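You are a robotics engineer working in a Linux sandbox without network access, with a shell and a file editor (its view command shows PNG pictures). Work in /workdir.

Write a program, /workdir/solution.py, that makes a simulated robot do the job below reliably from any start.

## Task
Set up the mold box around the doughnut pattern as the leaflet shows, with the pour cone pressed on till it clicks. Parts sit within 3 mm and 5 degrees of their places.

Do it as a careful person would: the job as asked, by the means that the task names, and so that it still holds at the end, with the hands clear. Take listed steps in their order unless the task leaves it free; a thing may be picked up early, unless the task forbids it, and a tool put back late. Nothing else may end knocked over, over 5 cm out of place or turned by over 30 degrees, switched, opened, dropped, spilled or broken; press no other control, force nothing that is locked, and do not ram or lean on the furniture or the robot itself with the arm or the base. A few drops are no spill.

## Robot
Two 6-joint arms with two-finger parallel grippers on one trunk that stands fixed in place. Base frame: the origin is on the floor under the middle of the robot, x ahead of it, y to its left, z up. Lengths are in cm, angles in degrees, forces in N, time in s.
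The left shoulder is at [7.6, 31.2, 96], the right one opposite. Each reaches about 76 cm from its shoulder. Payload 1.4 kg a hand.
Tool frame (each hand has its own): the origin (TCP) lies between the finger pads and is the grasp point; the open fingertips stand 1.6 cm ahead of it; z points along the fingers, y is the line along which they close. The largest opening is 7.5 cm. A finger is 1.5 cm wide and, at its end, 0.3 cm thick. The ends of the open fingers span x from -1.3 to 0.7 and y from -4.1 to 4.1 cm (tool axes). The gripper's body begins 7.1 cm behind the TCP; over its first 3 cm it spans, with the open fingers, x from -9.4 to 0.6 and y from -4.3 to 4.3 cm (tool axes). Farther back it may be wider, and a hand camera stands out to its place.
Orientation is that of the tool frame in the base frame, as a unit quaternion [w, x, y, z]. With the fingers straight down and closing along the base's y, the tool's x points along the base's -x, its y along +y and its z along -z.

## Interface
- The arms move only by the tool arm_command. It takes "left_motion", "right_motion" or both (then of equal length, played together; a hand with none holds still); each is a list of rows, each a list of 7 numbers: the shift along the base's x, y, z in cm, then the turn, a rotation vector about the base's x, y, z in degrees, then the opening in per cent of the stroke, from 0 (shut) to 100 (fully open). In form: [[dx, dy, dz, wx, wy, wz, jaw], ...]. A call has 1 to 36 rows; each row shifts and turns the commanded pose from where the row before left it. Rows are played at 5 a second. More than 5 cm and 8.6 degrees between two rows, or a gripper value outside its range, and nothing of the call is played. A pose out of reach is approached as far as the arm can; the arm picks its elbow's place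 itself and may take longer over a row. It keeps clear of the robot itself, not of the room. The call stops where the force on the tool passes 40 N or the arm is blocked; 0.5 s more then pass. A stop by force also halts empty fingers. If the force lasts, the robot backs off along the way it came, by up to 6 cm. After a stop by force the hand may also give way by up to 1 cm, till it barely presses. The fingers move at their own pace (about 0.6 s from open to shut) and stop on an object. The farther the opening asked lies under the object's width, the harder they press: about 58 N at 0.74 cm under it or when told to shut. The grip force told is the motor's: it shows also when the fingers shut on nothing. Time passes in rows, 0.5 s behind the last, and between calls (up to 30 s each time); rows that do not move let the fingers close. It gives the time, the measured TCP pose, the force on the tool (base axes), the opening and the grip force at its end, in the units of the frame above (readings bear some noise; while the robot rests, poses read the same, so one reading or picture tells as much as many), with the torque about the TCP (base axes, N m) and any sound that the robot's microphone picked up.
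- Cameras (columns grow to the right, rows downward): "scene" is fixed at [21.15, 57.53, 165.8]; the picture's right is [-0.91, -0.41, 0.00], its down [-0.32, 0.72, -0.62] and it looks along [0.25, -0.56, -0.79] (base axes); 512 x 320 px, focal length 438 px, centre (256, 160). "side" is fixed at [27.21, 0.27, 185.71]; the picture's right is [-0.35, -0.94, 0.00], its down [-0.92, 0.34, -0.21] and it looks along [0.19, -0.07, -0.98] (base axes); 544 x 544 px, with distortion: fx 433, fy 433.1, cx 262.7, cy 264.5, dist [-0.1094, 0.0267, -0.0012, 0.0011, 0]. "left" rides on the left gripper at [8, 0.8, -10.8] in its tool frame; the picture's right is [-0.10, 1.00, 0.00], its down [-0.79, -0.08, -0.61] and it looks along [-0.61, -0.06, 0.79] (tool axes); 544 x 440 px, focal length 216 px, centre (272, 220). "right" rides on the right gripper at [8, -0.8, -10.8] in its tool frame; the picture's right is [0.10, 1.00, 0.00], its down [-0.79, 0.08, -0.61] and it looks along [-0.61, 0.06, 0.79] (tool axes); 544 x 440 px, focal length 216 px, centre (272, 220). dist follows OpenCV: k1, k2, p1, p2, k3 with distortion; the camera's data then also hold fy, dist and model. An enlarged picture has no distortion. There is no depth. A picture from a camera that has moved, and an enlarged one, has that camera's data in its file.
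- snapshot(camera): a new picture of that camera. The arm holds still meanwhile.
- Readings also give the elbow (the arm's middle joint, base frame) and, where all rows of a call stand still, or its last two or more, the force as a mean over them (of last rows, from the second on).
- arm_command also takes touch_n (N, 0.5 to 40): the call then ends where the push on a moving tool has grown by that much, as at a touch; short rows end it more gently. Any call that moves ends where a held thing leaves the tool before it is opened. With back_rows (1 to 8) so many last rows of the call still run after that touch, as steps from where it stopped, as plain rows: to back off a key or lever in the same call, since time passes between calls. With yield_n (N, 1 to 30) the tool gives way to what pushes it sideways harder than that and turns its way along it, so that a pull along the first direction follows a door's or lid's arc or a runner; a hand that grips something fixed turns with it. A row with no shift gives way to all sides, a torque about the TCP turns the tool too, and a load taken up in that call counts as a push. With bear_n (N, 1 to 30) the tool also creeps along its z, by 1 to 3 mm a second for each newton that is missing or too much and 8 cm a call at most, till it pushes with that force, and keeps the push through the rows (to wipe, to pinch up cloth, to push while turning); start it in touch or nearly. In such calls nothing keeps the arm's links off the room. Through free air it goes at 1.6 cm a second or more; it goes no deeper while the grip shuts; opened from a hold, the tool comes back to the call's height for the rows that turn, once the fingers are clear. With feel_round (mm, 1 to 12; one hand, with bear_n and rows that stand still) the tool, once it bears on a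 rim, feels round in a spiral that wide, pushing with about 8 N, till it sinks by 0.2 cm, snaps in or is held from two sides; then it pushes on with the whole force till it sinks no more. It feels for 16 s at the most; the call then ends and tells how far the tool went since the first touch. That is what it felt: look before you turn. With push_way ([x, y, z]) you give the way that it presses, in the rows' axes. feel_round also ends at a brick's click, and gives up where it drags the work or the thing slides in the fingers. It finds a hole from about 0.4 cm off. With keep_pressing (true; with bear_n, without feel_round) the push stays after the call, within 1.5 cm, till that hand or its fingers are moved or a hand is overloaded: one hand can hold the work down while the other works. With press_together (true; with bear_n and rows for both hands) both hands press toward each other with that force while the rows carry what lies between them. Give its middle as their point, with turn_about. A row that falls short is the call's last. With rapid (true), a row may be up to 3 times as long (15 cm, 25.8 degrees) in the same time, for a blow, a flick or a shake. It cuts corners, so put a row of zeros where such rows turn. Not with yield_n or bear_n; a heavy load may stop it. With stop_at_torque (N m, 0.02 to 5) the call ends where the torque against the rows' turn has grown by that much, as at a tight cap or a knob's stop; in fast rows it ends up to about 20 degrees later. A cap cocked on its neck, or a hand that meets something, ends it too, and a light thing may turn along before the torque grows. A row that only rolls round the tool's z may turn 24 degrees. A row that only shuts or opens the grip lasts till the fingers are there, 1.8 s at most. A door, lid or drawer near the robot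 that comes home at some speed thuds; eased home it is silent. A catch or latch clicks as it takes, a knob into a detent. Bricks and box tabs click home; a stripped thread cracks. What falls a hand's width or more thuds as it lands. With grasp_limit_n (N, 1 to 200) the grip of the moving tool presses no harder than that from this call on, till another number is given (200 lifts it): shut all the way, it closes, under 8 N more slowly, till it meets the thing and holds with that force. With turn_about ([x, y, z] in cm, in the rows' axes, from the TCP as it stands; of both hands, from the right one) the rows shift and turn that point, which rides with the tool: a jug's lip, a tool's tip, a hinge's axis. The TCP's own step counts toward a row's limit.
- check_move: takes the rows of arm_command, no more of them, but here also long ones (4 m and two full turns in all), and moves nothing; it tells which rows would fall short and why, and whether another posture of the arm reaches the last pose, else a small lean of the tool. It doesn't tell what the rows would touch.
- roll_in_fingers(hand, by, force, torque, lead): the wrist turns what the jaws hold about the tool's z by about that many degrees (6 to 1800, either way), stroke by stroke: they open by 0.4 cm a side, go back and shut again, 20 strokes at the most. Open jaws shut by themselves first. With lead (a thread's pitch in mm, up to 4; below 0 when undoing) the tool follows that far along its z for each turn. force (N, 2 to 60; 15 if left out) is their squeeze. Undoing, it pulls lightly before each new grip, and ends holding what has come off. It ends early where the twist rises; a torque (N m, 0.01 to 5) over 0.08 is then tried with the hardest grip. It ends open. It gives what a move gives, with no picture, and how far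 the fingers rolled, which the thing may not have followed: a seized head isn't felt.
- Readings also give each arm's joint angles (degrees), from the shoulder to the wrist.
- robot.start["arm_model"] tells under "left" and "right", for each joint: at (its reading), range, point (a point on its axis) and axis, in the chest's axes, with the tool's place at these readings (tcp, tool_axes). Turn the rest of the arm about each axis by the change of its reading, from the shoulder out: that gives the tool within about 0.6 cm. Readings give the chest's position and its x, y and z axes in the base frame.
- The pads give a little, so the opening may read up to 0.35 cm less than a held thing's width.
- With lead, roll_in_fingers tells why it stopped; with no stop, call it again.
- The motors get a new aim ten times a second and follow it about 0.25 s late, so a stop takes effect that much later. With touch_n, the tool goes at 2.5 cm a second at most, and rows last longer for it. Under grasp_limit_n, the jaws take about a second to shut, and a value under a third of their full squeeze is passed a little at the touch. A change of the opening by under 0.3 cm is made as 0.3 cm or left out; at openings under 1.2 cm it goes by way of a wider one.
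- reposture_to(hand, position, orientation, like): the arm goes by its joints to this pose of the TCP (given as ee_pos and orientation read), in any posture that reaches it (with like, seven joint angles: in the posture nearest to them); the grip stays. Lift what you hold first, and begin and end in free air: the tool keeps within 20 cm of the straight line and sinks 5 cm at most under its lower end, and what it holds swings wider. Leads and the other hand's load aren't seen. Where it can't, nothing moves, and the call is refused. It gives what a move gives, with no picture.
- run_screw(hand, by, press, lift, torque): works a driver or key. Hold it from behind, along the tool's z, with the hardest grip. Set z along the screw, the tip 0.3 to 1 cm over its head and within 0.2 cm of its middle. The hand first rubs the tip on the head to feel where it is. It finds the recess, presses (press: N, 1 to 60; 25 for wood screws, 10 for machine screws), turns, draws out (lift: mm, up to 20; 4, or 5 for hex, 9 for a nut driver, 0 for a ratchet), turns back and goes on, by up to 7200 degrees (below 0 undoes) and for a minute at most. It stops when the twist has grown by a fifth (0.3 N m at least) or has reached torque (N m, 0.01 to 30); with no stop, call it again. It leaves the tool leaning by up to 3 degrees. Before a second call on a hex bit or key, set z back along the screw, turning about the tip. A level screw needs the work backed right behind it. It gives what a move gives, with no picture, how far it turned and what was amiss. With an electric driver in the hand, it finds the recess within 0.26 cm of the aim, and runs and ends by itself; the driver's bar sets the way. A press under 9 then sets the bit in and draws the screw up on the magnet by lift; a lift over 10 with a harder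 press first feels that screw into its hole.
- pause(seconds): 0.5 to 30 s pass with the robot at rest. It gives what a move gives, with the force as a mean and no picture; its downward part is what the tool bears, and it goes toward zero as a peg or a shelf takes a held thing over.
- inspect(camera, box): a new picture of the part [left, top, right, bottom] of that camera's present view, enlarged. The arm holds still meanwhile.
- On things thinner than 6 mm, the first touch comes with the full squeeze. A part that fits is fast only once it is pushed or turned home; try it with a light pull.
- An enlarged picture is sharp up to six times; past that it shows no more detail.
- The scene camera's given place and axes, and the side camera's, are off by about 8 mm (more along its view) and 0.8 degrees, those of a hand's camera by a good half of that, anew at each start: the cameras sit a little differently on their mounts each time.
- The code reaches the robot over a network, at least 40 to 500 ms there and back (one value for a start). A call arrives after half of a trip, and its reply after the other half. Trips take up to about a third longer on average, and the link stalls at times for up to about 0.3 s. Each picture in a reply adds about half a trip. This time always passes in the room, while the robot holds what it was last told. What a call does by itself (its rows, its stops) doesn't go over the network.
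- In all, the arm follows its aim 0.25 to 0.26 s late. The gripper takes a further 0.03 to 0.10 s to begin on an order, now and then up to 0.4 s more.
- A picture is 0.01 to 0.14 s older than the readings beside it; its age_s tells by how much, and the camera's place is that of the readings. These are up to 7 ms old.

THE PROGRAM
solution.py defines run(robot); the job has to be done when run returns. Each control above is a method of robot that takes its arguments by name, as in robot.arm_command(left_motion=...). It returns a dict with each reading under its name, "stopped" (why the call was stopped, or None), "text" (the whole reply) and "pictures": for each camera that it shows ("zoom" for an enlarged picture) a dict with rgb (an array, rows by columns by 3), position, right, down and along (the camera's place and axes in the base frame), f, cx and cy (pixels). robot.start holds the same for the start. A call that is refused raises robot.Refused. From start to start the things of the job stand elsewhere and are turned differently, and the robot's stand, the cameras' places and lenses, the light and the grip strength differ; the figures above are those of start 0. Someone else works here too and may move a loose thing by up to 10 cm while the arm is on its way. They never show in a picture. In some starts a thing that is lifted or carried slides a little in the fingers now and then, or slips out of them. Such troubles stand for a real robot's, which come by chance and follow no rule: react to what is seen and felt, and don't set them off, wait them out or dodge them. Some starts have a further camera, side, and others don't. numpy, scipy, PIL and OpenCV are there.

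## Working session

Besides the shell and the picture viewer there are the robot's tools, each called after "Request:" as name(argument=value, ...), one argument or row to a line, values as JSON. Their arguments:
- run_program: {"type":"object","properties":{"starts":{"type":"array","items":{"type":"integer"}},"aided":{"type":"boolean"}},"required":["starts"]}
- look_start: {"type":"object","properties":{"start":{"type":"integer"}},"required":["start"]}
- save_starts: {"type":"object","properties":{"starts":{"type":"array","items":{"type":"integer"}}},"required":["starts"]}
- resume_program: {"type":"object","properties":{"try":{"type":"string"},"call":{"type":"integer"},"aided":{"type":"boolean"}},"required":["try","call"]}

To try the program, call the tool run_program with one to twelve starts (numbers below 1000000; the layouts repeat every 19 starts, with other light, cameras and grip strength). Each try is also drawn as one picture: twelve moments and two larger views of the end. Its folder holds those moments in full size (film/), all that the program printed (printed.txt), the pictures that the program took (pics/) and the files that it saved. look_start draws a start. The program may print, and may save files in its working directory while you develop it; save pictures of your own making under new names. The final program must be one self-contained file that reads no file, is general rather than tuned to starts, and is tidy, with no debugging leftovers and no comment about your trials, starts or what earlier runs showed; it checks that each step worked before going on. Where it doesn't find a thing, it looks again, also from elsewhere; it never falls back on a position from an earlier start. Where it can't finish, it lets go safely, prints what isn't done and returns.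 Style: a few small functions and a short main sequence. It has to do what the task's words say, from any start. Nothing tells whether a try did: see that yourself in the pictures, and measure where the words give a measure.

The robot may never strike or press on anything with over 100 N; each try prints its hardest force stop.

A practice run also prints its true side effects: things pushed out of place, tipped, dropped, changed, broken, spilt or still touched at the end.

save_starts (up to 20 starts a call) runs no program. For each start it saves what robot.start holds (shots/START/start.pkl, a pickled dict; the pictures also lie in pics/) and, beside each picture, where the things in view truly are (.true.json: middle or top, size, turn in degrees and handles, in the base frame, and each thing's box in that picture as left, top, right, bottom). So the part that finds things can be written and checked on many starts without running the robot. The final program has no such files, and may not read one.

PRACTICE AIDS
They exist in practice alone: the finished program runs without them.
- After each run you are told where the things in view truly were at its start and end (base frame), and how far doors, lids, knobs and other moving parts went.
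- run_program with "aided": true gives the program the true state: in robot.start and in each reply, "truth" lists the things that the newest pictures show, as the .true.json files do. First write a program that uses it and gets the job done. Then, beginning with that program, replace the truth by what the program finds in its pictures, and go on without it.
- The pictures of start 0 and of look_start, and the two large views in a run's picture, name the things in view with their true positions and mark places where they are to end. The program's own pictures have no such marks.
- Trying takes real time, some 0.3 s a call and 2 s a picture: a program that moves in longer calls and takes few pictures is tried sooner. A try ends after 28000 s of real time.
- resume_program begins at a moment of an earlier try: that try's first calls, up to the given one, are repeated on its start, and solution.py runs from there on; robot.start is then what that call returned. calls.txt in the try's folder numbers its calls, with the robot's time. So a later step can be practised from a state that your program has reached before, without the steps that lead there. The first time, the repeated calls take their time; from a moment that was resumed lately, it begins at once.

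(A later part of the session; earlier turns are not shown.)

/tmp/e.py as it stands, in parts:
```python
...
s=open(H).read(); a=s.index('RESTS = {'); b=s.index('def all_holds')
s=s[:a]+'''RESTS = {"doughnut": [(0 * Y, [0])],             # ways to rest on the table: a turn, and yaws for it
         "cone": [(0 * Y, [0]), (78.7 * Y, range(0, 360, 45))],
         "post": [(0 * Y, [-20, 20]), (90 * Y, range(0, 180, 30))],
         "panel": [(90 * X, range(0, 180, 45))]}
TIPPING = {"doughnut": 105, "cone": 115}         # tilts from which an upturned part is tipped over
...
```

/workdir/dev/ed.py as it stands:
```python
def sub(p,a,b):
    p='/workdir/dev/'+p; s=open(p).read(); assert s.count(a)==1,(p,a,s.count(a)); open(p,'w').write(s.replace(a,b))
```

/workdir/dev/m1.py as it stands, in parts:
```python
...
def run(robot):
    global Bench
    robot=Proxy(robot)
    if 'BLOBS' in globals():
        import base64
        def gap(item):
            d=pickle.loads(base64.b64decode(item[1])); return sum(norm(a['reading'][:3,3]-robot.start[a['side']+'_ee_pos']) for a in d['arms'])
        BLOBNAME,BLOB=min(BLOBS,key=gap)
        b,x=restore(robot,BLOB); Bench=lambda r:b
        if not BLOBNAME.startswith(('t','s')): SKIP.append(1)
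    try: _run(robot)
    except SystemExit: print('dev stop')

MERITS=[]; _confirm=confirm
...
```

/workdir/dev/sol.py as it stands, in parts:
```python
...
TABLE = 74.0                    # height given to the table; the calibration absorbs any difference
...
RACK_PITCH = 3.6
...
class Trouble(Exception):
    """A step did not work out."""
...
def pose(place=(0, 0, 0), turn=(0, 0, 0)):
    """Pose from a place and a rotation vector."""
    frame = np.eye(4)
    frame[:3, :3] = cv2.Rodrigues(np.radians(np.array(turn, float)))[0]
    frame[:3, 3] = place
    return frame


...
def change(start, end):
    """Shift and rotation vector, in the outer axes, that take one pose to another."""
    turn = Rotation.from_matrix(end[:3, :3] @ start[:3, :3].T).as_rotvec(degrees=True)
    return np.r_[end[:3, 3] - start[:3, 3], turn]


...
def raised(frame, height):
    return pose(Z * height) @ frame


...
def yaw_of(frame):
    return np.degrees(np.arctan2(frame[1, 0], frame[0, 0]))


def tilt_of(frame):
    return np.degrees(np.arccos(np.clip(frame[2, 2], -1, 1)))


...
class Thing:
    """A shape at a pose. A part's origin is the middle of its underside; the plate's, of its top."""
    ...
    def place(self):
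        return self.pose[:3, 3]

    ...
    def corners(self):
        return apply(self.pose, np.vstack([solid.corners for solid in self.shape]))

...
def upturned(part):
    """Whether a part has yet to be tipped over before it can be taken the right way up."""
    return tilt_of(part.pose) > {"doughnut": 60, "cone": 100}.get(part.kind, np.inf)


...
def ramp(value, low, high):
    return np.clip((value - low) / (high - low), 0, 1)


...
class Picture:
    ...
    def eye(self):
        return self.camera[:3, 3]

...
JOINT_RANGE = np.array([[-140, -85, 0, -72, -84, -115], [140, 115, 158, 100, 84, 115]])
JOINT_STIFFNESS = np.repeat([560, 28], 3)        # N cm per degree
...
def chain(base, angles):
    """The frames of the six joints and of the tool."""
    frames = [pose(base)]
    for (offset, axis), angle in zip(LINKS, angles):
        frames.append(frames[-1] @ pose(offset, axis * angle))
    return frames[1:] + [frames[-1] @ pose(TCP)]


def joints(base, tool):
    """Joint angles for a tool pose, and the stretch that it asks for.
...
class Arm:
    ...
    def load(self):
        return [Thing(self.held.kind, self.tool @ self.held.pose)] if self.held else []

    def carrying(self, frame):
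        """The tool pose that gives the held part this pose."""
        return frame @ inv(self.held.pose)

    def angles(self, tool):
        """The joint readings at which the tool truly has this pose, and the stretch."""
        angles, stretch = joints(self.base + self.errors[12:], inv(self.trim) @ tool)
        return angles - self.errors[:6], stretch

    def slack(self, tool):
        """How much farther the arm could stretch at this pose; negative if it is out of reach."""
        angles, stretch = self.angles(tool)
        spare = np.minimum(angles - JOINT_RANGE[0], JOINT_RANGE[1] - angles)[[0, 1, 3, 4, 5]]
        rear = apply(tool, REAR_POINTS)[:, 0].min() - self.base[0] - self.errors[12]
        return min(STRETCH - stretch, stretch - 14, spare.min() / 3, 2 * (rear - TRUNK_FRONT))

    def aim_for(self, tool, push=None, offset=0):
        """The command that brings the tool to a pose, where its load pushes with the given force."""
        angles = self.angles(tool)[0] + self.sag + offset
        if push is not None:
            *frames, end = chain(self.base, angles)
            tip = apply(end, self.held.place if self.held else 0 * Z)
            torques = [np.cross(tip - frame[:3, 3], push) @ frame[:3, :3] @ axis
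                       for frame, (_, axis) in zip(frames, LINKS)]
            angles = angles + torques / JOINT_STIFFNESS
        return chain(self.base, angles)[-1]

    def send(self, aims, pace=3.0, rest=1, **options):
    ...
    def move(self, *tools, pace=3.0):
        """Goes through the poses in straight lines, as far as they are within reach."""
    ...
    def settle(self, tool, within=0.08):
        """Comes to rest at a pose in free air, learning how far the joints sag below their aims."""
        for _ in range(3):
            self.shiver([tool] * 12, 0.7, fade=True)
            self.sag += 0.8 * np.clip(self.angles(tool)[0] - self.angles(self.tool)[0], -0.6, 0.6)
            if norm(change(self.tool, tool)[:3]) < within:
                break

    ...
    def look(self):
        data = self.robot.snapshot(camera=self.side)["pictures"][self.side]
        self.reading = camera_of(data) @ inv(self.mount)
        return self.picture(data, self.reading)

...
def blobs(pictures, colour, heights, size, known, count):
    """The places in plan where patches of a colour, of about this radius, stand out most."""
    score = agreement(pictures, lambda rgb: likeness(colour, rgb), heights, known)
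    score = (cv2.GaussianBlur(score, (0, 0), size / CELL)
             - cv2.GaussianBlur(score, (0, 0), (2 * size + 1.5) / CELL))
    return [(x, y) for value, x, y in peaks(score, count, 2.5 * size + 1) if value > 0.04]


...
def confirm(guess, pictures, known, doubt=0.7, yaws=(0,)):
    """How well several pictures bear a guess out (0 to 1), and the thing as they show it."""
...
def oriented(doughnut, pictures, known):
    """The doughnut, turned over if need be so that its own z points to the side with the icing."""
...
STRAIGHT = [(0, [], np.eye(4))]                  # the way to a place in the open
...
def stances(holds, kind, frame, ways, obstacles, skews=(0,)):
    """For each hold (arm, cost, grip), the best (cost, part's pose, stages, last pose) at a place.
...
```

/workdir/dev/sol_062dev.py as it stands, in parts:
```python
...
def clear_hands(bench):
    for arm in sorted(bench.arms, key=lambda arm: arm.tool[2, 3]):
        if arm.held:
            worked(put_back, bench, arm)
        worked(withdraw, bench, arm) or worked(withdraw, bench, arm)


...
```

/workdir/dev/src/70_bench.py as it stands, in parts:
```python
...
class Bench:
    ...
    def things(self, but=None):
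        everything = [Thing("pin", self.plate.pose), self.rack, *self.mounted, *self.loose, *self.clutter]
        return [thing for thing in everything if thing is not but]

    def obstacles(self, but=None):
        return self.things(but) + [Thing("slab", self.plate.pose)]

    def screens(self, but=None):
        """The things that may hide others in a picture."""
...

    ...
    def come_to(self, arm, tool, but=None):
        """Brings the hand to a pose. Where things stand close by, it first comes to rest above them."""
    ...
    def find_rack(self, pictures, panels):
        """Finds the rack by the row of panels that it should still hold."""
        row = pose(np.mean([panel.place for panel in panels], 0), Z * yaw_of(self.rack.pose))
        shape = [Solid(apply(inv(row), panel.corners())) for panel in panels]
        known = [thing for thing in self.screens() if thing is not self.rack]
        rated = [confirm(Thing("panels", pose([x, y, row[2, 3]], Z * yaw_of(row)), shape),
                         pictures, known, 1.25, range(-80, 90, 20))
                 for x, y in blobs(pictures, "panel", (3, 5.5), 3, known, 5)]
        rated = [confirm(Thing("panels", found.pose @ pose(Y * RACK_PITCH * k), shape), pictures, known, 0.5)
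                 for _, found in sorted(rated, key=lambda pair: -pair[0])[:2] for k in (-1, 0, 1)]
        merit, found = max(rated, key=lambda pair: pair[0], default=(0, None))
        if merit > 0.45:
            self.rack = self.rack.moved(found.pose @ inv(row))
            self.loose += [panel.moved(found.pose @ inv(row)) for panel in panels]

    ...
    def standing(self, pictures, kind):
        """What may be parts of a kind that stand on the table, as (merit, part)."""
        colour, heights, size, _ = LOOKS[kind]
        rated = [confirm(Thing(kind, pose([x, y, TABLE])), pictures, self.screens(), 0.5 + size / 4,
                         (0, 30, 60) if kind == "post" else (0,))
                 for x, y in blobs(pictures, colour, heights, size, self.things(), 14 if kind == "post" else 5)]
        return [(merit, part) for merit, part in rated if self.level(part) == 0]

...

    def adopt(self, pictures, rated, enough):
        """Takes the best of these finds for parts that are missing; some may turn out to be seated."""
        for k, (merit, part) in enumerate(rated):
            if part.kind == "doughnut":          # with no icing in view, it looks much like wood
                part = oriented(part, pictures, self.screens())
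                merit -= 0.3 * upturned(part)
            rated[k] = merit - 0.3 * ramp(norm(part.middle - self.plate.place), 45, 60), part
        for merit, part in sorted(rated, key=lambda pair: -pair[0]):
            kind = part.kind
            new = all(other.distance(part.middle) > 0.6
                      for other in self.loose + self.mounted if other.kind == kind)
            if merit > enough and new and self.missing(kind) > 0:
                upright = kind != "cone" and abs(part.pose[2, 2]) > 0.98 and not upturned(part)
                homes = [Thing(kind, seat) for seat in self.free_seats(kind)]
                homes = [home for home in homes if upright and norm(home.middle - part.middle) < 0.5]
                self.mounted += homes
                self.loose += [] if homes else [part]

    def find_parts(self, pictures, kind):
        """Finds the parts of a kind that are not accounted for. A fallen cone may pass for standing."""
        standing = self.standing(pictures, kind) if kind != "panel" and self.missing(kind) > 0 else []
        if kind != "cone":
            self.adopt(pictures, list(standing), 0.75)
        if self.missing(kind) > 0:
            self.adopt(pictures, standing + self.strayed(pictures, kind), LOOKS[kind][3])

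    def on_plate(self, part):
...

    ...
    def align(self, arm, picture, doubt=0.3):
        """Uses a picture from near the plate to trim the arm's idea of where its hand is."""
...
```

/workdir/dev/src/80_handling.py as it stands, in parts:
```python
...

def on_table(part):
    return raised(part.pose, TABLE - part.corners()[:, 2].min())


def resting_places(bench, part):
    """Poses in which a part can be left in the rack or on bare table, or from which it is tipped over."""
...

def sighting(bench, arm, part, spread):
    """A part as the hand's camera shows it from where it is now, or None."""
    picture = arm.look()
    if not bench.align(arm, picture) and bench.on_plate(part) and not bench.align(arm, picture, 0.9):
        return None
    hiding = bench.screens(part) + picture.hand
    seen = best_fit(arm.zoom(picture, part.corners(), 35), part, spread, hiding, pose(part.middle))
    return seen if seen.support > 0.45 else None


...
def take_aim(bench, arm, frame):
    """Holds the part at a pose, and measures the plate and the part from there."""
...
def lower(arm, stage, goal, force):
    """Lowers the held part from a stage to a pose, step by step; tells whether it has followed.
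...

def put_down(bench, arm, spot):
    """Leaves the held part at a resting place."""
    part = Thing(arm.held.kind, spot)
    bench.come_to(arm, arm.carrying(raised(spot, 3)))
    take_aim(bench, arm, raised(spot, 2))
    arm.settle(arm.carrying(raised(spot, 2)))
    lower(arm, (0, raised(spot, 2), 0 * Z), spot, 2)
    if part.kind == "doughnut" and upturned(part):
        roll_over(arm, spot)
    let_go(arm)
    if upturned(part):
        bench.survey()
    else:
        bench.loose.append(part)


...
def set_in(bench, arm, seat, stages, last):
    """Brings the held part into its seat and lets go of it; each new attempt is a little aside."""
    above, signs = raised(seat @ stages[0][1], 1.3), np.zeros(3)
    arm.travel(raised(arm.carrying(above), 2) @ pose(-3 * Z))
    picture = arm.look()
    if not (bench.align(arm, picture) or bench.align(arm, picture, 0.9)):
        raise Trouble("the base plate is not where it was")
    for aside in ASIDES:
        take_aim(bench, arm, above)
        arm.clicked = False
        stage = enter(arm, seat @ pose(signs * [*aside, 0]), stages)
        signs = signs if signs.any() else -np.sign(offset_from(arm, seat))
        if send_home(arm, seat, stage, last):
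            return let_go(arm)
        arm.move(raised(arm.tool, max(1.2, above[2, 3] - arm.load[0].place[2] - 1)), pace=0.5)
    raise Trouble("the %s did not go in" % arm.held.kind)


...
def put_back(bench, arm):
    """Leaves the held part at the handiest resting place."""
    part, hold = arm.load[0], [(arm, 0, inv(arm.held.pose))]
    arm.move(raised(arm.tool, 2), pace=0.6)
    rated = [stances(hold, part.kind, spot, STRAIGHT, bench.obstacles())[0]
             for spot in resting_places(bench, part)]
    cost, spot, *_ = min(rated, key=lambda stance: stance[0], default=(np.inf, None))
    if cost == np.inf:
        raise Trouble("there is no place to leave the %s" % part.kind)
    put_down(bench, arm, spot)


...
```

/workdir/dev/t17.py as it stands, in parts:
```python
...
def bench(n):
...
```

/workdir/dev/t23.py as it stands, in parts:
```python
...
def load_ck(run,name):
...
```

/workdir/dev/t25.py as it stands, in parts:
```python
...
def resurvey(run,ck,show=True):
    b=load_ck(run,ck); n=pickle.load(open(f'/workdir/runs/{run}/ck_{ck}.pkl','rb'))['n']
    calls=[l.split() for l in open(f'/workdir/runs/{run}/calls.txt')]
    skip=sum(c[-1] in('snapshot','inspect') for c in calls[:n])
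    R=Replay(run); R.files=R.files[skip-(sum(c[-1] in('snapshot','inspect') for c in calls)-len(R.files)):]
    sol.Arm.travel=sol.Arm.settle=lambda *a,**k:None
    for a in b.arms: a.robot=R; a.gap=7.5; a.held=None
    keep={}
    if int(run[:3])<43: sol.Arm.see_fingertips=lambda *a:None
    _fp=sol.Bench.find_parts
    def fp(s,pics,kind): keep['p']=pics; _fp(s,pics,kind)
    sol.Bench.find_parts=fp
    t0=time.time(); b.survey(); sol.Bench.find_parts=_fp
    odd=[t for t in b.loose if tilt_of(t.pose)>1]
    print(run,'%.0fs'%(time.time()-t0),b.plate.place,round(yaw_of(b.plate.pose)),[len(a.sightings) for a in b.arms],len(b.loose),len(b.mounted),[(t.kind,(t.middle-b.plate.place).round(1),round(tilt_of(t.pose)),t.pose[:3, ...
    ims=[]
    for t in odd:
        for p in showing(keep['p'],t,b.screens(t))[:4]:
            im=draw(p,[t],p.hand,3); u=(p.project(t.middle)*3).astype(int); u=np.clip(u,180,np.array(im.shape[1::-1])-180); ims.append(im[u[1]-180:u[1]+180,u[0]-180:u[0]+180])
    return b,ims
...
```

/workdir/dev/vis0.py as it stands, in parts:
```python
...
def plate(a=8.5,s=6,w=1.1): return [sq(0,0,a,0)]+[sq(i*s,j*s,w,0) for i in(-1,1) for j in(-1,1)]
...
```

```bash
cd /workdir/dev; cat src/*.py > sol.py; python3 - <<'E'
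import pickle,glob,numpy as np,sol
np.set_printoptions(precision=2,suppress=True,linewidth=200)
f=sorted(glob.glob('/workdir/shots/*/start.pkl'))[0]; st=pickle.load(open(f,'rb'))
print(st['arm_model']['left']['range'],st['arm_model']['left']['at'])
S=pickle.load(open('/workdir/runs/062_start116/sends.pkl','rb'))
for x in S:
    if x[0]=='left' and x[6][4]>84: print(np.array(x[6]),sol.joints(x[1],x[3])[0],sol.joints(x[1],x[2])[0],x[-1])
E
grep -c 'out of reach' /workdir/runs/062_*/replies.txt; grep -h 'out of reach' /workdir/runs/06[12]_*/replies.txt | sed 's/.*(row [0-9]*: //; s/;.*//' | sort | uniq -c
```

```text
[[-148.0, 173.0], [-88.0, 118.0], [0.0, 0.0], [2.0, 175.0], [-88.0, 88.0], [2.0, 178.0], [-118.0, 118.0]] [-37.28, 4.9, 0.0, 103.66, 71.24, 90.46, -36.98]
[12.4 19.1  0.  74.7 87.5 90.5 11.7] [-12.38  19.16  60.86 101.24  -0.43 -11.7 ] [-12.45  19.33  60.42 101.68  -0.83 -12.19] [0. 0. 0. 0. 0. 0.]
[12.4 18.8  0.  75.5 87.2 90.8 12.2] [-12.4   18.81  61.73 100.82  -0.88 -12.19] [-12.45  19.33  60.42 101.68  -0.83 -12.19] [0. 0. 0. 0. 0. 0.]
[12.3 19.1  0.  75.  87.5 90.8 12.1] [-12.25  19.14  61.26 101.19  -0.83 -12.03] [-12.49  19.74  59.94 102.16  -0.8  -12.19] [-0.04  0.42 -0.48  0.48  0.03 -0.  ]
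[12.9 18.9  0.  74.7 87.2 91.2 13. ] [-12.89  18.88  60.98 100.76  -1.15 -13.01] [-12.65  19.89  59.46 102.55  -0.8  -12.31] [-0.2   0.56 -0.96  0.87  0.03 -0.13]
[34.1 65.6  0.  33.8 87.9 90.1 30.5] [-34.01  65.81  19.83 101.74  -0.09 -30.46] [-34.12  70.23  10.1  108.1    0.67 -29.81] [ 0.09  3.61 -5.56  5.    0.79  0.73]
[34.6 68.4  0.  34.6 85.2 90.  30.8] [-34.54  68.68  20.42  99.14   0.1  -30.75] [-34.54  73.58  10.1  105.78   0.51 -30.5 ] [-0.03  6.49 -8.44  7.88  0.8   0.5 ]
[34.6 67.8  0.  37.2 87.9 90.  30.7] [-34.58  67.77  23.51 101.53   0.03 -30.77] [-34.58  67.77  23.51 101.53   0.03 -30.77] [-0.03  6.49 -8.44  7.88  0.8   0.5 ]
[34.5 67.6  0.  37.6 87.7 89.4 30.7] [-34.5   68.03  23.07 101.91   0.54 -30.63] [-34.5   68.03  23.07 101.91   0.54 -30.63] [-0.03  6.49 -8.44  7.88  0.8   0.5 ]
[30.  73.7  0.  19.3 89.2 73.5 26.8] [-29.96  71.5   10.1  100.63  16.49 -26.74] [-30.02  71.49  10.1  100.29  16.13 -26.97] [-0.03  6.49 -8.44  7.88  0.8   0.5 ]
[29.9 71.   0.  23.1 86.3 74.1 27.5] [-29.88  70.69  10.1   99.65  15.97 -27.5 ] [-30.05  71.01  10.1   99.81  15.65 -27.45] [-0.06  6.01 -8.44  7.4   0.32  0.02]
[30.  70.7  0.  23.6 85.8 74.4 27.4] [-30.03  70.63  10.1   99.5   15.59 -27.45] [-30.15  70.53  10.1   99.33  15.17 -27.43] [-0.15  5.53 -8.44  6.92 -0.16  0.04]
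[30.2 71.2  0.  23.6 84.1 74.5 27.5] [-30.19  71.08  10.1   97.64  15.5  -27.46] [-30.29  71.41  10.1   97.48  15.22 -27.42] [-0.13  5.05 -8.44  6.44 -0.37  0.03]
[30.2 72.4  0.  19.9 85.1 74.4 27.4] [-30.19  70.41  10.1   96.83  15.59 -27.31] [-30.32  70.56  10.1   96.52  15.26 -27.55] [-0.16  4.2  -8.44  5.48 -0.32 -0.1 ]
[34.7 67.9  0.  29.7 86.2 89.8 31.2] [-34.72  68.05  15.67  99.97   0.21 -31.16] [-34.78  71.24  10.1  103.35  -0.34 -31.12] [-0.14  4.32 -8.44  5.   -0.33 -0.21]
[34.8 68.7  0.  27.5 87.9 89.8 31.2] [-34.76  68.99  13.17 101.88   0.3  -31.08] [-34.76  68.99  13.17 101.88   0.3  -31.08] [-0.14  4.32 -8.44  5.   -0.33 -0.21]
[29.6 71.2  0.  23.7 86.2 72.5 25.6] [-29.61  71.17  10.1   99.86  17.46 -25.61] [-29.54  71.41  10.1   99.88  17.56 -25.46] [ 0.08  5.02 -8.92  4.69  0.06  0.1 ]
[29.7 71.7  0.  22.2 87.  72.6 25.7] [-29.65  70.95  10.1   99.97  17.41 -25.67] [-29.54  71.12  10.1   99.73  17.59 -25.42] [ 0.07  4.73 -8.92  4.54  0.09  0.14]
[29.7 70.8  0.  23.9 85.6 72.5 25.5] [-29.64  70.79  10.1   99.44  17.55 -25.41] [-29.51  71.02  10.1   99.51  17.66 -25.33] [ 0.1   4.63 -8.92  4.32  0.16  0.23]
[33.5 66.8  0.  32.1 86.2 86.2 29.6] [-33.49  66.97  18.03 100.08   3.79 -29.64] [-33.49  66.97  18.03 100.08   3.79 -29.64] [ 0.12  4.65 -8.92  4.51  0.13  0.11]
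[33.5 67.2  0.  30.8 86.9 86.2 29.6] [-33.44  67.08  17.42 100.33   3.77 -29.61] [-33.44  67.08  17.42 100.33   3.77 -29.61] [ 0.12  4.65 -8.92  4.51  0.13  0.11]
[32.6 67.7  0.  29.9 86.8 84.3 29.1] [-32.61  67.7   16.23 100.43   5.68 -29.18] [-32.61  67.7   16.23 100.43   5.68 -29.18] [ 0.12  4.65 -8.92  4.51  0.13  0.11]
[29.3 69.8  0.  23.2 87.7 72.5 25.2] [-29.27  69.47  10.1  101.1   17.55 -25.23] [-29.4   69.52  10.1  101.24  17.63 -25.36] [ 0.12  4.65 -8.92  4.51  0.13  0.11]
[29.6 69.9  0.  22.8 87.9 72.3 25.3] [-29.55  69.43  10.1  101.09  17.82 -25.27] [-29.6   69.39  10.1  101.34  17.6  -25.55] [-0.08  4.52 -8.92  4.6   0.09 -0.08]
[29.6 68.6  0.  24.7 87.  72.6 25.5] [-29.63  68.95  10.31 101.02  17.39 -25.41] [-29.58  69.29  10.1  101.44  17.35 -25.7 ] [-0.06  4.42 -8.92  4.7  -0.16 -0.23]
[29.2 69.9  0.  25.8 87.9 71.5 24.6] [-29.13  69.94  12.08 101.55  18.55 -24.48] [-29.1   71.04  10.1  102.82  18.85 -24.51] [ 0.02  4.63 -8.92  4.77 -0.07 -0.28]
[29.3 71.   0.  23.1 88.7 71.4 24.9] [-29.3   70.63  10.1  102.    18.71 -24.9 ] [-29.3   70.63  10.1  102.    18.71 -24.9 ] [ 0.02  4.63 -8.92  4.77 -0.07 -0.28]
[29.  69.5  0.  26.8 87.5 71.2 24.4] [-29.02  69.96  12.29 101.6   18.82 -24.42] [-28.95  71.2   10.1  103.25  19.   -24.03] [ 0.17  4.79 -8.92  5.2   0.09  0.2 ]
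[29.2 70.2  0.  25.3 88.3 71.2 24.3] [-29.11  70.77  10.49 102.61  18.81 -24.17] [-29.03  71.03  10.1  103.12  19.08 -23.88] [ 0.09  4.73 -9.13  5.18  0.17  0.35]
[31.1 68.   0.  30.9 86.6 79.1 26.3] [-31.04  68.34  16.56 100.67  10.9  -26.36] [-31.04  68.34  16.56 100.67  10.9  -26.36] [ 0.08  4.62 -9.13  4.96  0.25  0.3 ]
[31.  68.   0.  30.6 86.9 79.1 26.3] [-31.    68.34  16.28 100.95  10.89 -26.32] [-31.    68.34  16.28 100.95  10.89 -26.32] [ 0.08  4.62 -9.13  4.96  0.25  0.3 ]
[30.7 68.7  0.  28.7 88.3 78.1 26.1] [-30.71  68.87  14.74 102.13  11.86 -26.19] [-30.71  68.87  14.74 102.13  11.86 -26.19] [ 0.08  4.62 -9.13  4.96  0.25  0.3 ]
[29.1 66.7  0.  29.1 87.3 70.7 24. ] [-29.02  66.67  15.46 100.97  19.41 -23.95] [-29.12  69.41  10.1  104.39  19.16 -24.01] [ 0.08  4.62 -9.13  4.96  0.25  0.3 ]
[29.5 68.   0.  25.9 88.6 70.9 24.7] [-29.51  68.07  11.94 102.44  18.98 -24.79] [-29.51  68.07  11.94 102.44  18.98 -24.79] [-0.06  5.1  -9.61  5.44 -0.15  0.01]
[29.2 65.9  0.  31.8 86.2 71.  24.4] [-29.13  65.96  17.88  99.99  19.07 -24.41] [-29.13  65.96  17.88  99.99  19.07 -24.41] [ 0.18  5.37 -9.61  5.92 -0.21  0.39]
[29.  66.   0.  32.3 86.4 71.  24.4] [-28.95  66.24  18.18 100.24  19.07 -24.33] [-28.95  66.24  18.18 100.24  19.07 -24.33] [  0.12   5.85 -10.09   6.4   -0.34   0.47]
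[28.7 66.9  0.  31.5 86.7 71.  23.7] [-28.66  67.36  16.99 100.87  18.98 -23.71] [-28.66  67.36  16.99 100.87  18.98 -23.71] [  0.12   5.85 -10.09   6.4   -0.34   0.47]
[28.4 67.7  0.  30.9 87.1 70.7 23.2] [-28.41  67.73  17.19 100.79  19.26 -23.25] [-28.41  67.73  17.19 100.79  19.26 -23.25] [  0.23   6.33 -10.57   6.88  -0.03   0.43]
[28.4 67.9  0.  30.9 87.2 70.7 23.2] [-28.41  68.13  16.76 101.09  19.26 -23.21] [-28.41  68.13  16.76 101.09  19.26 -23.21] [  0.13   6.81 -11.05   7.36   0.05   0.02]
[28.3 69.1  0.  29.7 87.7 70.3 23.2] [-28.32  69.35  15.38 101.74  19.62 -23.24] [-28.32  69.35  15.38 101.74  19.62 -23.24] [  0.04   7.29 -11.53   7.71   0.14  -0.43]
[28.1 67.2  0.  33.2 87.5 70.1 23.2] [-28.07  67.49  18.92 101.52  19.91 -23.18] [-28.26  71.99  10.1  107.86  19.76 -23.65] [  0.04   7.29 -11.53   7.71   0.14  -0.43]
[28.5 67.   0.  30.2 87.5 70.1 23.9] [-28.49  67.11  16.2  101.3   19.96 -23.83] [-28.81  70.27  10.1  105.77  19.5  -24.54] [  0.04   7.29 -11.53   7.71   0.14  -0.43]
[28.7 66.3  0.  31.1 86.8 70.2 24.1] [-28.62  66.5   17.12 100.63  19.82 -24.04] [-28.81  70.27  10.1  105.77  19.5  -24.54] [  0.04   7.29 -11.53   7.71   0.14  -0.43]
[28.9 67.3  0.  29.5 88.1 70.5 24.3] [-28.84  67.6   15.21 102.03  19.54 -24.29] [-29.    70.52  10.1  106.01  19.13 -24.6 ] [ -0.15   7.77 -12.01   8.19  -0.23  -0.49]
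[28.9 66.7  0.  30.3 87.6 70.8 24.3] [-28.88  66.72  16.58 101.27  19.26 -24.26] [-29.01  70.39  10.1  106.24  18.99 -24.46] [ -0.15   7.87 -12.49   8.67  -0.37  -0.35]
[29.3 69.3  0.  30.  87.2 70.8 24.2] [-29.28  69.72  15.66 101.27  19.2  -24.19] [-29.59  73.01  10.1  105.42  18.81 -24.51] [ -0.14   8.35 -12.97   9.15  -0.29  -0.23]
[29.5 69.5  0.  30.3 86.8 70.9 24.1] [-29.47  69.66  16.24 100.69  19.05 -24.06] [-29.59  73.01  10.1  105.42  18.81 -24.51] [ -0.14   8.35 -12.97   9.15  -0.29  -0.23]
[29.4 69.6  0.  30.  87.3 70.8 24.2] [-29.43  69.78  15.96 101.09  19.06 -24.21] [-29.57  73.12  10.1  105.65  18.86 -24.69] [ -0.12   8.7  -13.45   9.63  -0.25  -0.41]
[29.4 69.9  0.  29.7 87.7 70.9 24.2] [-29.37  70.11  15.56 101.64  19.16 -24.18] [-29.59  73.14  10.1  105.89  18.89 -24.75] [ -0.14   8.95 -13.93  10.11  -0.21  -0.47]
[31.3 69.2  0.  31.7 87.3 78.7 26.2] [-31.3   69.19  18.14 100.9   11.33 -26.21] [-31.3   69.19  18.14 100.9   11.33 -26.21] [ -0.2    8.94 -14.41  10.3   -0.25  -0.55]
[31.4 65.1  0.  37.1 87.6 79.  27.1] [-31.35  65.2   23.34 101.27  11.03 -27.05] [-31.35  65.2   23.34 101.27  11.03 -27.05] [ -0.2    8.94 -14.41  10.3   -0.25  -0.55]
[31.4 64.9  0.  37.7 87.4 79.  27.1] [-31.35  64.81  24.12 100.99  11.08 -27.03] [-31.35  64.81  24.12 100.99  11.08 -27.03] [ -0.2    8.94 -14.41  10.3   -0.25  -0.55]
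[30.8 64.9  0.  37.7 87.5 77.3 26.8] [-30.76  65.    23.82 101.28  12.76 -26.73] [-30.76  65.    23.82 101.28  12.76 -26.73] [ -0.2    8.94 -14.41  10.3   -0.25  -0.55]
[30.1 65.   0.  37.5 87.4 75.2 25.9] [-30.1   65.27  23.41 101.26  14.79 -25.8 ] [-30.1   65.27  23.41 101.26  14.79 -25.8 ] [  0.28   9.42 -14.89  10.78   0.23  -0.07]
[29.7 64.9  0.  37.9 86.9 74.1 25.3] [-29.65  65.06  24.04 100.71  16.   -25.25] [-29.65  65.06  24.04 100.71  16.   -25.25] [  0.76   9.9  -15.37  11.26   0.71   0.41]
[29.4 65.3  0.  37.5 87.4 73.6 25.1] [-29.42  65.43  23.53 101.16  16.48 -25.05] [-29.42  65.43  23.53 101.16  16.48 -25.05] [  1.21  10.38 -15.85  11.74   1.19   0.89]
[28.9 66.7  0.  35.7 88.1 72.4 24.4] [-28.87  66.7   22.05 101.73  17.62 -24.33] [-28.87  66.7   22.05 101.73  17.62 -24.33] [  1.21  10.38 -15.85  11.74   1.19   0.89]
[28.4 67.   0.  36.8 87.3 70.6 23. ] [-28.43  67.12  22.82 101.12  19.29 -23.04] [-28.43  67.12  22.82 101.12  19.29 -23.04] [  1.06  10.86 -16.33  12.22   1.67   1.33]
[28.3 67.6  0.  36.3 87.5 70.2 22.9] [-28.31  68.03  21.87 101.6   19.83 -22.78] [-28.31  68.03  21.87 101.6   19.83 -22.78] [  0.58  11.34 -16.81  12.7    1.57   0.85]
[28.4 68.7  0.  34.8 88.4 70.  22.9] [-28.37  68.88  20.83 102.19  20.06 -22.86] [-28.37  68.88  20.83 102.19  20.06 -22.86] [  0.1   11.82 -17.29  13.18   1.09   0.37]
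[28.3 65.2  0.  41.2 87.6 69.2 22.9] [-28.3   65.39  27.18 101.37  20.8  -22.91] [-28.26  75.1   10.1  114.43  21.15 -22.48] [  0.1   11.82 -17.29  13.18   1.09   0.37]
[28.3 65.6  0.  42.3 87.7 68.5 22.9] [-28.3   65.6   28.61 101.27  21.43 -22.88] [-28.3   65.6   28.61 101.27  21.43 -22.88] [  0.1   11.82 -17.29  13.18   1.09   0.37]
[28.3 65.6  0.  43.3 87.5 68.2 23. ] [-28.24  65.81  29.29 101.44  21.73 -23.04] [-28.24  65.81  29.29 101.44  21.73 -23.04] [  0.1   11.82 -17.29  13.18   1.09   0.37]
[28.3 65.8  0.  43.6 87.7 68.3 23.1] [-28.25  66.1   29.38 101.69  21.79 -23.03] [-28.25  66.1   29.38 101.69  21.79 -23.03] [  0.1   11.82 -17.29  13.18   1.09   0.37]
[28.2 65.8  0.  43.9 87.7 67.9 23.2] [-28.18  65.96  29.88 101.6   22.04 -23.11] [-28.25  66.1   29.38 101.69  21.79 -23.03] [  0.1   11.82 -17.29  13.18   1.09   0.37]
[28.1 65.7  0.  44.4 87.5 67.8 23.2] [-28.14  66.14  29.96 101.68  22.2  -23.09] [-28.14  66.14  29.96 101.68  22.2  -23.09] [  0.1   11.82 -17.29  13.18   1.09   0.37]
[28.1 64.6  0.  44.9 88.2 67.8 23.2] [-28.05  64.77  31.   102.02  22.19 -23.12] [-28.05  64.77  31.   102.02  22.19 -23.12] [0. 0. 0. 0. 0. 0.]
[28.  62.6  0.  46.6 87.8 67.5 23.3] [-28.02  62.71  32.73 101.6   22.38 -23.33] [-28.02  62.71  32.73 101.6   22.38 -23.33] [0. 0. 0. 0. 0. 0.]
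[28.  60.7  0.  48.3 87.6 67.4 23.7] [-27.96  60.79  34.52 101.29  22.61 -23.67] [-27.96  60.79  34.52 101.29  22.61 -23.67] [0. 0. 0. 0. 0. 0.]
[28.  60.2  0.  48.4 88.  67.4 23.7] [-27.96  60.2   34.69 101.61  22.57 -23.71] [-27.96  60.2   34.69 101.61  22.57 -23.71] [0. 0. 0. 0. 0. 0.]
[28.  58.7  0.  49.7 87.2 67.4 24.1] [-28.01  58.84  35.84 100.94  22.6  -24.05] [-28.01  58.84  35.84 100.94  22.6  -24.05] [0. 0. 0. 0. 0. 0.]
[28.2 57.8  0.  49.8 87.9 67.4 24.2] [-28.21  57.83  36.14 101.51  22.51 -24.28] [-28.21  57.83  36.14 101.51  22.51 -24.28] [0. 0. 0. 0. 0. 0.]
[28.1 56.8  0.  50.7 87.6 67.3 24.2] [-28.12  56.87  36.93 101.35  22.7  -24.24] [-28.12  56.87  36.93 101.35  22.7  -24.24] [0. 0. 0. 0. 0. 0.]
[28.2 56.   0.  51.2 87.7 67.3 24.6] [-28.17  56.15  37.33 101.49  22.69 -24.56] [-28.17  56.15  37.33 101.49  22.69 -24.56] [0. 0. 0. 0. 0. 0.]
[28.2 55.2  0.  51.9 87.6 67.1 24.7] [-28.13  55.33  37.99 101.43  22.85 -24.66] [-28.13  55.33  37.99 101.43  22.85 -24.66] [0. 0. 0. 0. 0. 0.]
[28.2 54.7  0.  51.9 88.  67.2 24.7] [-28.17  54.77  38.19 101.65  22.79 -24.74] [-28.17  54.77  38.19 101.65  22.79 -24.74] [0. 0. 0. 0. 0. 0.]
[28.2 53.3  0.  53.  87.6 67.2 25. ] [-28.12  53.37  39.22 101.31  22.86 -24.94] [-28.12  53.37  39.22 101.31  22.86 -24.94] [0. 0. 0. 0. 0. 0.]
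[11.6 17.   0.  77.5 86.2 89.5 11.4] [-11.5   17.11  63.6  100.     0.5  -11.39] [-11.68  17.3   63.91  99.72  -0.22 -11.57] [0. 0. 0. 0. 0. 0.]
[11.8 17.1  0.  77.8 86.1 90.  11.8] [-11.82  17.24  63.94  99.87  -0.01 -11.82] [-11.68  17.3   63.91  99.72  -0.22 -11.57] [0. 0. 0. 0. 0. 0.]
[11.5 17.3  0.  77.4 86.2 90.2 11.5] [-11.55  17.29  63.63  99.85  -0.31 -11.55] [-11.57  17.34  63.89  99.59  -0.38 -11.37] [ 0.11  0.04 -0.02 -0.13 -0.16  0.2 ]
[11.7 17.4  0.  77.6 86.1 90.2 11.6] [-11.74  17.48  63.74  99.88  -0.24 -11.63] [-11.68  17.35  64.12  99.49  -0.3  -11.39] [ 0.    0.05  0.2  -0.23 -0.09  0.18]
[ 7.8 33.   0.  61.9 85.9 89.  -4.4] [-7.85 33.05 48.06 99.66  0.94  4.33] [-8.27 33.36 47.76 99.79  0.41  3.99] [0. 0. 0. 0. 0. 0.]
[ 8.  33.1  0.  61.4 86.3 89.2 -3.9] [-7.97 33.11 47.68 99.99  0.71  3.97] [-8.27 33.36 47.76 99.79  0.41  3.99] [0. 0. 0. 0. 0. 0.]
[ 8.3 33.5  0.  61.1 86.4 89.5 -3.9] [ -8.25  33.58  47.25 100.18   0.5    3.93] [-8.51 33.56 47.82 99.63  0.17  4.  ] [-0.24  0.2   0.06 -0.16 -0.24  0.01]
/workdir/runs/062_start105/replies.txt:0
/workdir/runs/062_start106/replies.txt:0
/workdir/runs/062_start107/replies.txt:0
/workdir/runs/062_start108/replies.txt:0
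/workdir/runs/062_start109/replies.txt:0
/workdir/runs/062_start110/replies.txt:0
/workdir/runs/062_start111/replies.txt:0
/workdir/runs/062_start112/replies.txt:0
/workdir/runs/062_start113/replies.txt:0
/workdir/runs/062_start114/replies.txt:0
/workdir/runs/062_start115/replies.txt:0
/workdir/runs/062_start116/replies.txt:43
     44 joint 4 at its end (1 is at the shoulder)
```

```bash
cd /workdir/dev; python3 - <<'E'
from ed import sub
sub('src/40_arm.py','''            angles = angles + torques / JOINT_STIFFNESS
        return chain(self.base, angles)[-1]
''','''            angles = angles + torques / JOINT_STIFFNESS
        return chain(self.base, np.clip(angles, JOINT_RANGE[0] - 1.5, JOINT_RANGE[1] + 1.5))[-1]
''')
sub('src/40_arm.py','''            self.sag += 0.8 * np.clip(self.angles(tool)[0] - self.angles(self.tool)[0], -0.6, 0.6)
''','''            short = np.clip(self.angles(tool)[0] - self.angles(self.tool)[0], -0.6, 0.6)
            self.sag = np.clip(self.sag + 0.8 * short, -2.5, 2.5)
''')
sub('src/70_bench.py','''        known = [thing for thing in self.screens() if thing is not self.rack]
        rated = [confirm(Thing("panels", pose([x, y, row[2, 3]], Z * yaw_of(row)), shape),
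                         pictures, known, 1.25, range(-80, 90, 20))
                 for x, y in blobs(pictures, "panel", (3, 5.5), 3, known, 5)]
        rated = [confirm(Thing("panels", found.pose @ pose(Y * RACK_PITCH * k), shape), pictures, known, 0.5)
                 for _, found in sorted(rated, key=lambda pair: -pair[0])[:2] for k in (-1, 0, 1)]
''','''        known = self.things(self.rack)
        rated = [confirm(Thing("panels", pose([x, y, row[2, 3]], Z * yaw_of(row)), shape),
                         pictures, known, 1.25, range(-80, 90, 20))
                 for x, y in blobs(pictures, "panel", (3, 5.5), 3, known, 5)]
        rows = [found.pose @ pose(Y * RACK_PITCH * k) for k in (-1, 0, 1)
                for _, found in sorted(rated, key=lambda pair: -pair[0])[:2]]
        rated = [confirm(Thing("panels", frame, shape), pictures, known, 0.5) for frame in rows]
''')
sub('src/70_bench.py','''        hiding = [thing for thing in self.screens() if thing not in riders] + picture.hand \\
            + [part for arm in self.arms for part in arm.load]
''','''        hiding = [thing for thing in self.screens() if thing not in riders and thing.kind != "slab"]
        hiding += picture.hand + [part for arm in self.arms for part in arm.load]
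''')
sub('src/70_bench.py','''        rated = [confirm(Thing(kind, pose([x, y, TABLE])), pictures, self.screens(), 0.5 + size / 4,
                         (0, 30, 60) if kind == "post" else (0,))
                 for x, y in blobs(pictures, colour, heights, size, self.things(), 14 if kind == "post" else 5)]
''','''        yaws, count = ((0, 30, 60), 14) if kind == "post" else ((0,), 5)
        rated = [confirm(Thing(kind, pose([x, y, TABLE])), pictures, self.screens(), 0.5 + size / 4, yaws)
                 for x, y in blobs(pictures, colour, heights, size, self.things(), count)]
''')
sub('src/70_bench.py','''    def adopt(self, pictures, rated, enough):
        """Takes the best of these finds for parts that are missing; some may turn out to be seated."""
        for k, (merit, part) in enumerate(rated):
            if part.kind == "doughnut":          # with no icing in view, it looks much like wood
                part = oriented(part, pictures, self.screens())
                merit -= 0.3 * upturned(part)
            rated[k] = merit - 0.3 * ramp(norm(part.middle - self.plate.place), 45, 60), part
        for merit, part in sorted(rated, key=lambda pair: -pair[0]):
''','''    def weighed(self, pictures, merit, part):
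        """A find, with less merit if it is far away, or a doughnut that shows no icing."""
        if part.kind == "doughnut":
            part = oriented(part, pictures, self.screens())
            merit -= 0.3 * upturned(part)
        return merit - 0.3 * ramp(norm(part.middle - self.plate.place), 45, 60), part

    def adopt(self, pictures, finds, enough):
        """Takes the best of these finds for parts that are missing; some may turn out to be seated."""
        rated = [self.weighed(pictures, *find) for find in finds]
        for merit, part in sorted(rated, key=lambda pair: -pair[0]):
''')
sub('src/70_bench.py','''self.adopt(pictures, list(standing), 0.75)''','''self.adopt(pictures, standing, 0.75)''')
sub('src/80_handling.py','''def sighting(bench, arm, part, spread):
    """A part as the hand's camera shows it from where it is now, or None."""
    picture = arm.look()
    if not bench.align(arm, picture) and bench.on_plate(part) and not bench.align(arm, picture, 0.9):
        return None
''','''def sighting(bench, arm, part, spread):
    """A part as the hand's camera shows it from where it is now, or None.

    A loose part on the plate is only reached for if the plate is where it was, too.
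    """
    picture, stray = arm.look(), part in bench.loose and bench.on_plate(part)
    if not bench.align(arm, picture) and stray and not bench.align(arm, picture, 0.9):
        return None
''')
sub('src/80_handling.py','''        take_aim(bench, arm, above)
        arm.clicked = False
''','''        take_aim(bench, arm, above)
        if arm.slack(arm.carrying(seat @ last)) < -1:
            raise Trouble("the %s has swung too far in the fingers" % arm.held.kind)
        arm.clicked = False
''')
sub('src/80_handling.py','''def on_table(part):
    return raised(part.pose, TABLE - part.corners()[:, 2].min())
''','''def lowest(part):
    return part.corners()[:, 2].min()


def on_table(part):
    return raised(part.pose, TABLE - lowest(part))
''')
sub('src/80_handling.py','''def put_down(bench, arm, spot):
    """Leaves the held part at a resting place."""
    part = Thing(arm.held.kind, spot)
    bench.come_to(arm, arm.carrying(raised(spot, 3)))
    take_aim(bench, arm, raised(spot, 2))
    arm.settle(arm.carrying(raised(spot, 2)))
    lower(arm, (0, raised(spot, 2), 0 * Z), spot, 2)
    if part.kind == "doughnut" and upturned(part):
''','''def put_down(bench, arm, spot, askew=np.eye(4)):
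    """Leaves the held part at a resting place. If it comes askew, it lands on a corner."""
    part = Thing(arm.held.kind, spot)
    spot = raised(spot @ askew, lowest(part) - lowest(Thing(part.kind, spot @ askew)))
    bench.come_to(arm, arm.carrying(raised(spot, 3)))
    take_aim(bench, arm, raised(spot, 2))
    arm.settle(arm.carrying(raised(spot, 2)))
    lower(arm, (0, raised(spot, 2), 0 * Z), spot, 2)
    if part.kind == "doughnut" and upturned(part):
''')
sub('src/80_handling.py','''    """Leaves the held part at the handiest resting place."""
    part, hold = arm.load[0], [(arm, 0, inv(arm.held.pose))]
    arm.move(raised(arm.tool, 2), pace=0.6)
    rated = [stances(hold, part.kind, spot, STRAIGHT, bench.obstacles())[0]
             for spot in resting_places(bench, part)]
    cost, spot, *_ = min(rated, key=lambda stance: stance[0], default=(np.inf, None))
    if cost == np.inf:
        raise Trouble("there is no place to leave the %s" % part.kind)
    put_down(bench, arm, spot)
''','''    """Leaves the held part at the handiest resting place, askew only if the arm can't do better."""
    part, middle = arm.load[0], pose(arm.held.middle)
    arm.move(raised(arm.tool, 2), pace=0.6)
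    for swing in (0, 10, -10, 20, -20, 30, -30):
        grip = inv(middle @ pose(turn=Y * swing) @ inv(middle) @ arm.held.pose)
        rated = [stances([(arm, 0, grip)], part.kind, spot, STRAIGHT, bench.obstacles())[0]
                 for spot in resting_places(bench, part)]
        cost, spot, *_ = min(rated, key=lambda stance: stance[0], default=(np.inf, None))
        if cost < np.inf:
            return put_down(bench, arm, spot, grip @ arm.held.pose)
    raise Trouble("there is no place to leave the %s" % part.kind)
''')
E
cat src/*.py > sol.py; cat t23.py | head -30; cat > t50.py <<'E'
from t23 import *
import sys
for a in sys.argv[1:]:
    run,ck=a.split(':'); b=load_ck(run,ck)
    d=pickle.load(open(f'/workdir/runs/{run}/ck_{ck}.pkl','rb'))
    for arm in b.arms:
        if not arm.held: continue
        part,middle=arm.load[0],pose(arm.held.middle)
        print(a,arm.side,part.kind,'held',change(np.eye(4),inv(arm.held.pose)).round(1),'rack',b.rack.place,yaw_of(b.rack.pose),'spots',len(resting_places(b,part)),len(b.vacated))
        for swing in (0,10,-10,20,-20,30,-30):
            grip=inv(middle@pose(turn=Y*swing)@inv(middle)@arm.held.pose)
            r=[stances([(arm,0,grip)],part.kind,s,STRAIGHT,b.obstacles())[0] for s in resting_places(b,part)]
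            c,s,*_=min(r,key=lambda s:s[0],default=(np.inf,None)); print('  ',swing,round(c,1),s is not None and (s[:3,3],round(tilt_of(s))))
E
OMP_NUM_THREADS=1 python3 t50.py 062_start116:t459 062_start112:t467 062_start112:t264 062_start112:t151
```

```text
from off import *
def load_ck(run,name):
    d=pickle.load(open(f'/workdir/runs/{run}/ck_{name}.pkl','rb')); b=Bench.__new__(Bench)
    b.plate=Thing('plate',d['plate']); b.arms=[]
    for k in('loose','mounted','fixtures'): setattr(b,k,[Thing(*t) for t in d[k]])
    b.rack,*b.clutter=b.fixtures
    b.tried=[]; b.surveys=1; b.vacated=d.get('vacated',[])
    for f in d['arms']:
        a=Arm.__new__(Arm); a.__dict__.update(f); a.held=a.held and Thing(*a.held); b.arms.append(a)
    return b
def pic_of(a,f):
    d=json.load(open(f+'.json')); d['rgb']=cv2.imread(f+'.png')[...,::-1].copy(); a.reading=camera_of(d)@inv(a.mount); return a.picture(d,a.reading)
if __name__=='__main__':
    b=load_ck('035_start55','t176'); a=b.arms[0]; a.gap=3.8; P=[t for t in b.loose if t.kind=='post'][0]
    for f in [sorted(glob.glob('/workdir/runs/035_start55/pics/*_left.png'))[-1]]+sorted(glob.glob('/workdir/runs/037_start55/pics/*_left.png')):
        p=pic_of(a,f[:-4]); r=best_fit(p,P,[.6,.6,.5,.7,.7,8],p.hand,pose(P.corners().mean(0)))
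        print(joints(a.base,a.reading)[0],'believed in tool',apply(inv(a.tool),P.place+5.2*Z),'seen',apply(inv(a.tool),r.place+5.2*Z),'%.2f'%r.support)
062_start116:t459 left panel held [   0.1    0.3    3.    -0.7 -171.4   -0.1] rack [54.72 14.4  74.  ] -30.282928471329154 spots 26 8
   0 inf (array([ 41.3 , -25.34,  74.25]), 90)
   10 inf (array([ 41.3 , -25.34,  74.25]), 90)
   -10 inf (array([ 41.3 , -25.34,  74.25]), 90)
   20 inf (array([ 41.3 , -25.34,  74.25]), 90)
   -20 inf (array([ 41.3 , -25.34,  74.25]), 90)
   30 1.6 (array([51.99,  9.74, 74.5 ]), 0)
   -30 inf (array([ 41.3 , -25.34,  74.25]), 90)
062_start112:t467 right post held [  0.1  -0.    4.5  -0.  115.   -0.3] rack [50.89 27.17 74.  ] 29.026769436192215 spots 40 5
   0 inf (array([ 49.7 , -13.69,  73.97]), 0)
   10 inf (array([ 49.7 , -13.69,  73.97]), 0)
   -10 0.2 (array([ 49.7 , -13.69,  73.97]), 0)
   20 inf (array([ 49.7 , -13.69,  73.97]), 0)
   -20 0.0 (array([ 49.7 , -13.69,  73.97]), 0)
   30 2.2 (array([ 39.47, -15.66,  74.98]), 90)
   -30 0.0 (array([ 49.7 , -13.69,  73.97]), 0)
```

```bash
cd /workdir/dev; python3 - <<'E'
from ed import sub
sub('m2.py','''        if not BLOBNAME.startswith(('t','s')): SKIP.append(1)
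''','''        if not BLOBNAME.startswith(('t','s')): SKIP.append(1)
        for a in b.arms: a.sag=np.clip(a.sag,-2.5,2.5); a.reply=robot.start
        if BLOBNAME.startswith('t'): clear_hands(b)
''')
E
./ck.sh 062_start116:t459 062_start112:t467; ./build.sh debug.py m2.py blob.py m1.py; (OMP_NUM_THREADS=1 nohup python3 t22.py 062_start105 062_start106 062_start107 062_start108 062_start109 062_start110 062_start111 062_start112 062_start113 062_start114 062_start115 062_start116 > t22.out 2>&1 &) ; cat off.py
```

```text
062_start116 call 459
062_start112 call 467
import pickle, numpy as np, cv2, json, glob, time
from sol import *
np.set_printoptions(precision=2,suppress=True,linewidth=200)
class Fake:
    def __init__(s,start): s.start=start; s.next=None
    def snapshot(s,camera): return {'pictures':{camera:s.next}}
def survey(n):
    st,log=pickle.load(open(f'/workdir/runs/007_start{n}/log.pkl','rb')); return Fake(st),log
def truth(n):
    out={}
    for f in glob.glob(f'/workdir/shots/{n}/pics/*.true.json'):
        d=json.load(open(f)); d=d if isinstance(d,list) else d.get('things',d)
        for t in d: out[(t['name'],tuple(t.get('middle',t.get('top'))))]=t
    return list(out.values())
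def draw(pic,things,others=(),scale=1,cols=((255,0,0),(0,255,0),(255,255,0),(0,255,255))):
    im=np.clip(pic.rgb*130,0,255).astype(np.uint8)
    im=cv2.resize(im,None,fx=scale,fy=scale,interpolation=cv2.INTER_CUBIC)
    for k,t in enumerate(things):
        P,N=outline(pic,t,others)
        for u in (pic.project(P)+.5)*scale-.5: cv2.circle(im,tuple(int(v) for v in np.round(u*16)),10,cols[k%len(cols)],-1,cv2.LINE_AA,4)
    return im
def sheet(ims,name,cols=4,size=None):
    if size: ims=[cv2.resize(i,size,interpolation=cv2.INTER_AREA) for i in ims]
    h=max(i.shape[0] for i in ims); w=max(i.shape[1] for i in ims)
    M=np.zeros((h*((len(ims)+cols-1)//cols),w*cols,3),np.uint8)
    for k,i in enumerate(ims): M[k//cols*h:k//cols*h+i.shape[0],k%cols*w:k%cols*w+i.shape[1]]=i
    cv2.imwrite('/workdir/pics/'+name+'.png',M[...,::-1])
def truth(n):
    out={}
    for f in glob.glob(f'/workdir/shots/{n}/pics/*.true.json'):
        for t in json.load(open(f))['things']: out[(t['name'],tuple(t['centre']))]=t
    return list(out.values())
Fake.inspect=lambda s,camera,box:{'pictures':{'zoom':s.zoom}}
PLATES={0:(52.8,5.5),1:(47.8,.5),2:(47.8,-9.5),3:(47.8,.5),4:(47.8,-9.5),5:(47.8,.5),6:(57.8,.5),7:(47.8,5.5),8:(52.8,5.5),9:(47.8,5.5),10:(52.8,5.5),11:(47.8,10.5),12:(47.8,.5),13:(52.8,5.5),14:(52.8,5.5),15:(52.8,10.5),16:(47.8,.5),17:(52.8,5.5),18:(57.8,-9.5)}
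def world(n):
    K={'doughnut pattern':'doughnut','pour cone':'cone','corner post':'post','mold panel':'panel'}
    L=[Thing(K[t['name']],pose(np.array(t['centre'])-Z*HEIGHT[K[t['name']]]/2,Z*t['yaw'])) for t in truth(n) if t['name'] in K]
    P=[t for t in L if t.kind=='panel']
    rack=Thing('rack',pose([*np.mean([p.place for p in P],0)[:2],74],Z*yaw_of(P[0].pose)))
    R=Fake(pickle.load(open(f'/workdir/shots/{n}/start.pkl','rb')))
    return pose([*PLATES[n],76.2]),L,rack,[Arm(R,s) for s in('left','right')]
import os, sol
class Replay:
    """Serves the pictures of a run in order, from a call number on."""
    def __init__(s,run,first=1):
        s.dir=f'/workdir/runs/{run}/pics/'; n=int(run.split('start')[1])%19
        s.start=pickle.load(open(f'/workdir/shots/{n}/start.pkl','rb'))
        s.files=[f[:-5] for f in sorted(os.listdir(s.dir)) if f.endswith('.json') and 'true' not in f and int(f.split('_')[0])>=first]
    def serve(s,name):
        while not s.files[0].endswith(name): s.files.pop(0)
        f=s.files.pop(0); d=json.load(open(s.dir+f+'.json')); d['rgb']=cv2.imread(s.dir+f+'.png')[...,::-1].copy(); return {'pictures':{name:d}}
    def snapshot(s,camera): return s.serve(camera)
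    def inspect(s,camera,box): return s.serve('zoom')
def replay(run):
    sol.Arm.travel=sol.Arm.settle=lambda *a,**k:None
    return Bench(Replay(run))Traceback (most recent call last):
  File "<stdin>", line 2, in <module>
  File "/workdir/dev/ed.py", line 2, in sub
    p='/workdir/dev/'+p; s=open(p).read(); assert s.count(a)==1,(p,a,s.count(a)); open(p,'w').write(s.replace(a,b))
                                                  ^^^^^^^^^^^^^
AssertionError: ('/workdir/dev/m2.py', "        if not BLOBNAME.startswith(('t','s')): SKIP.append(1)\n", 0)
```

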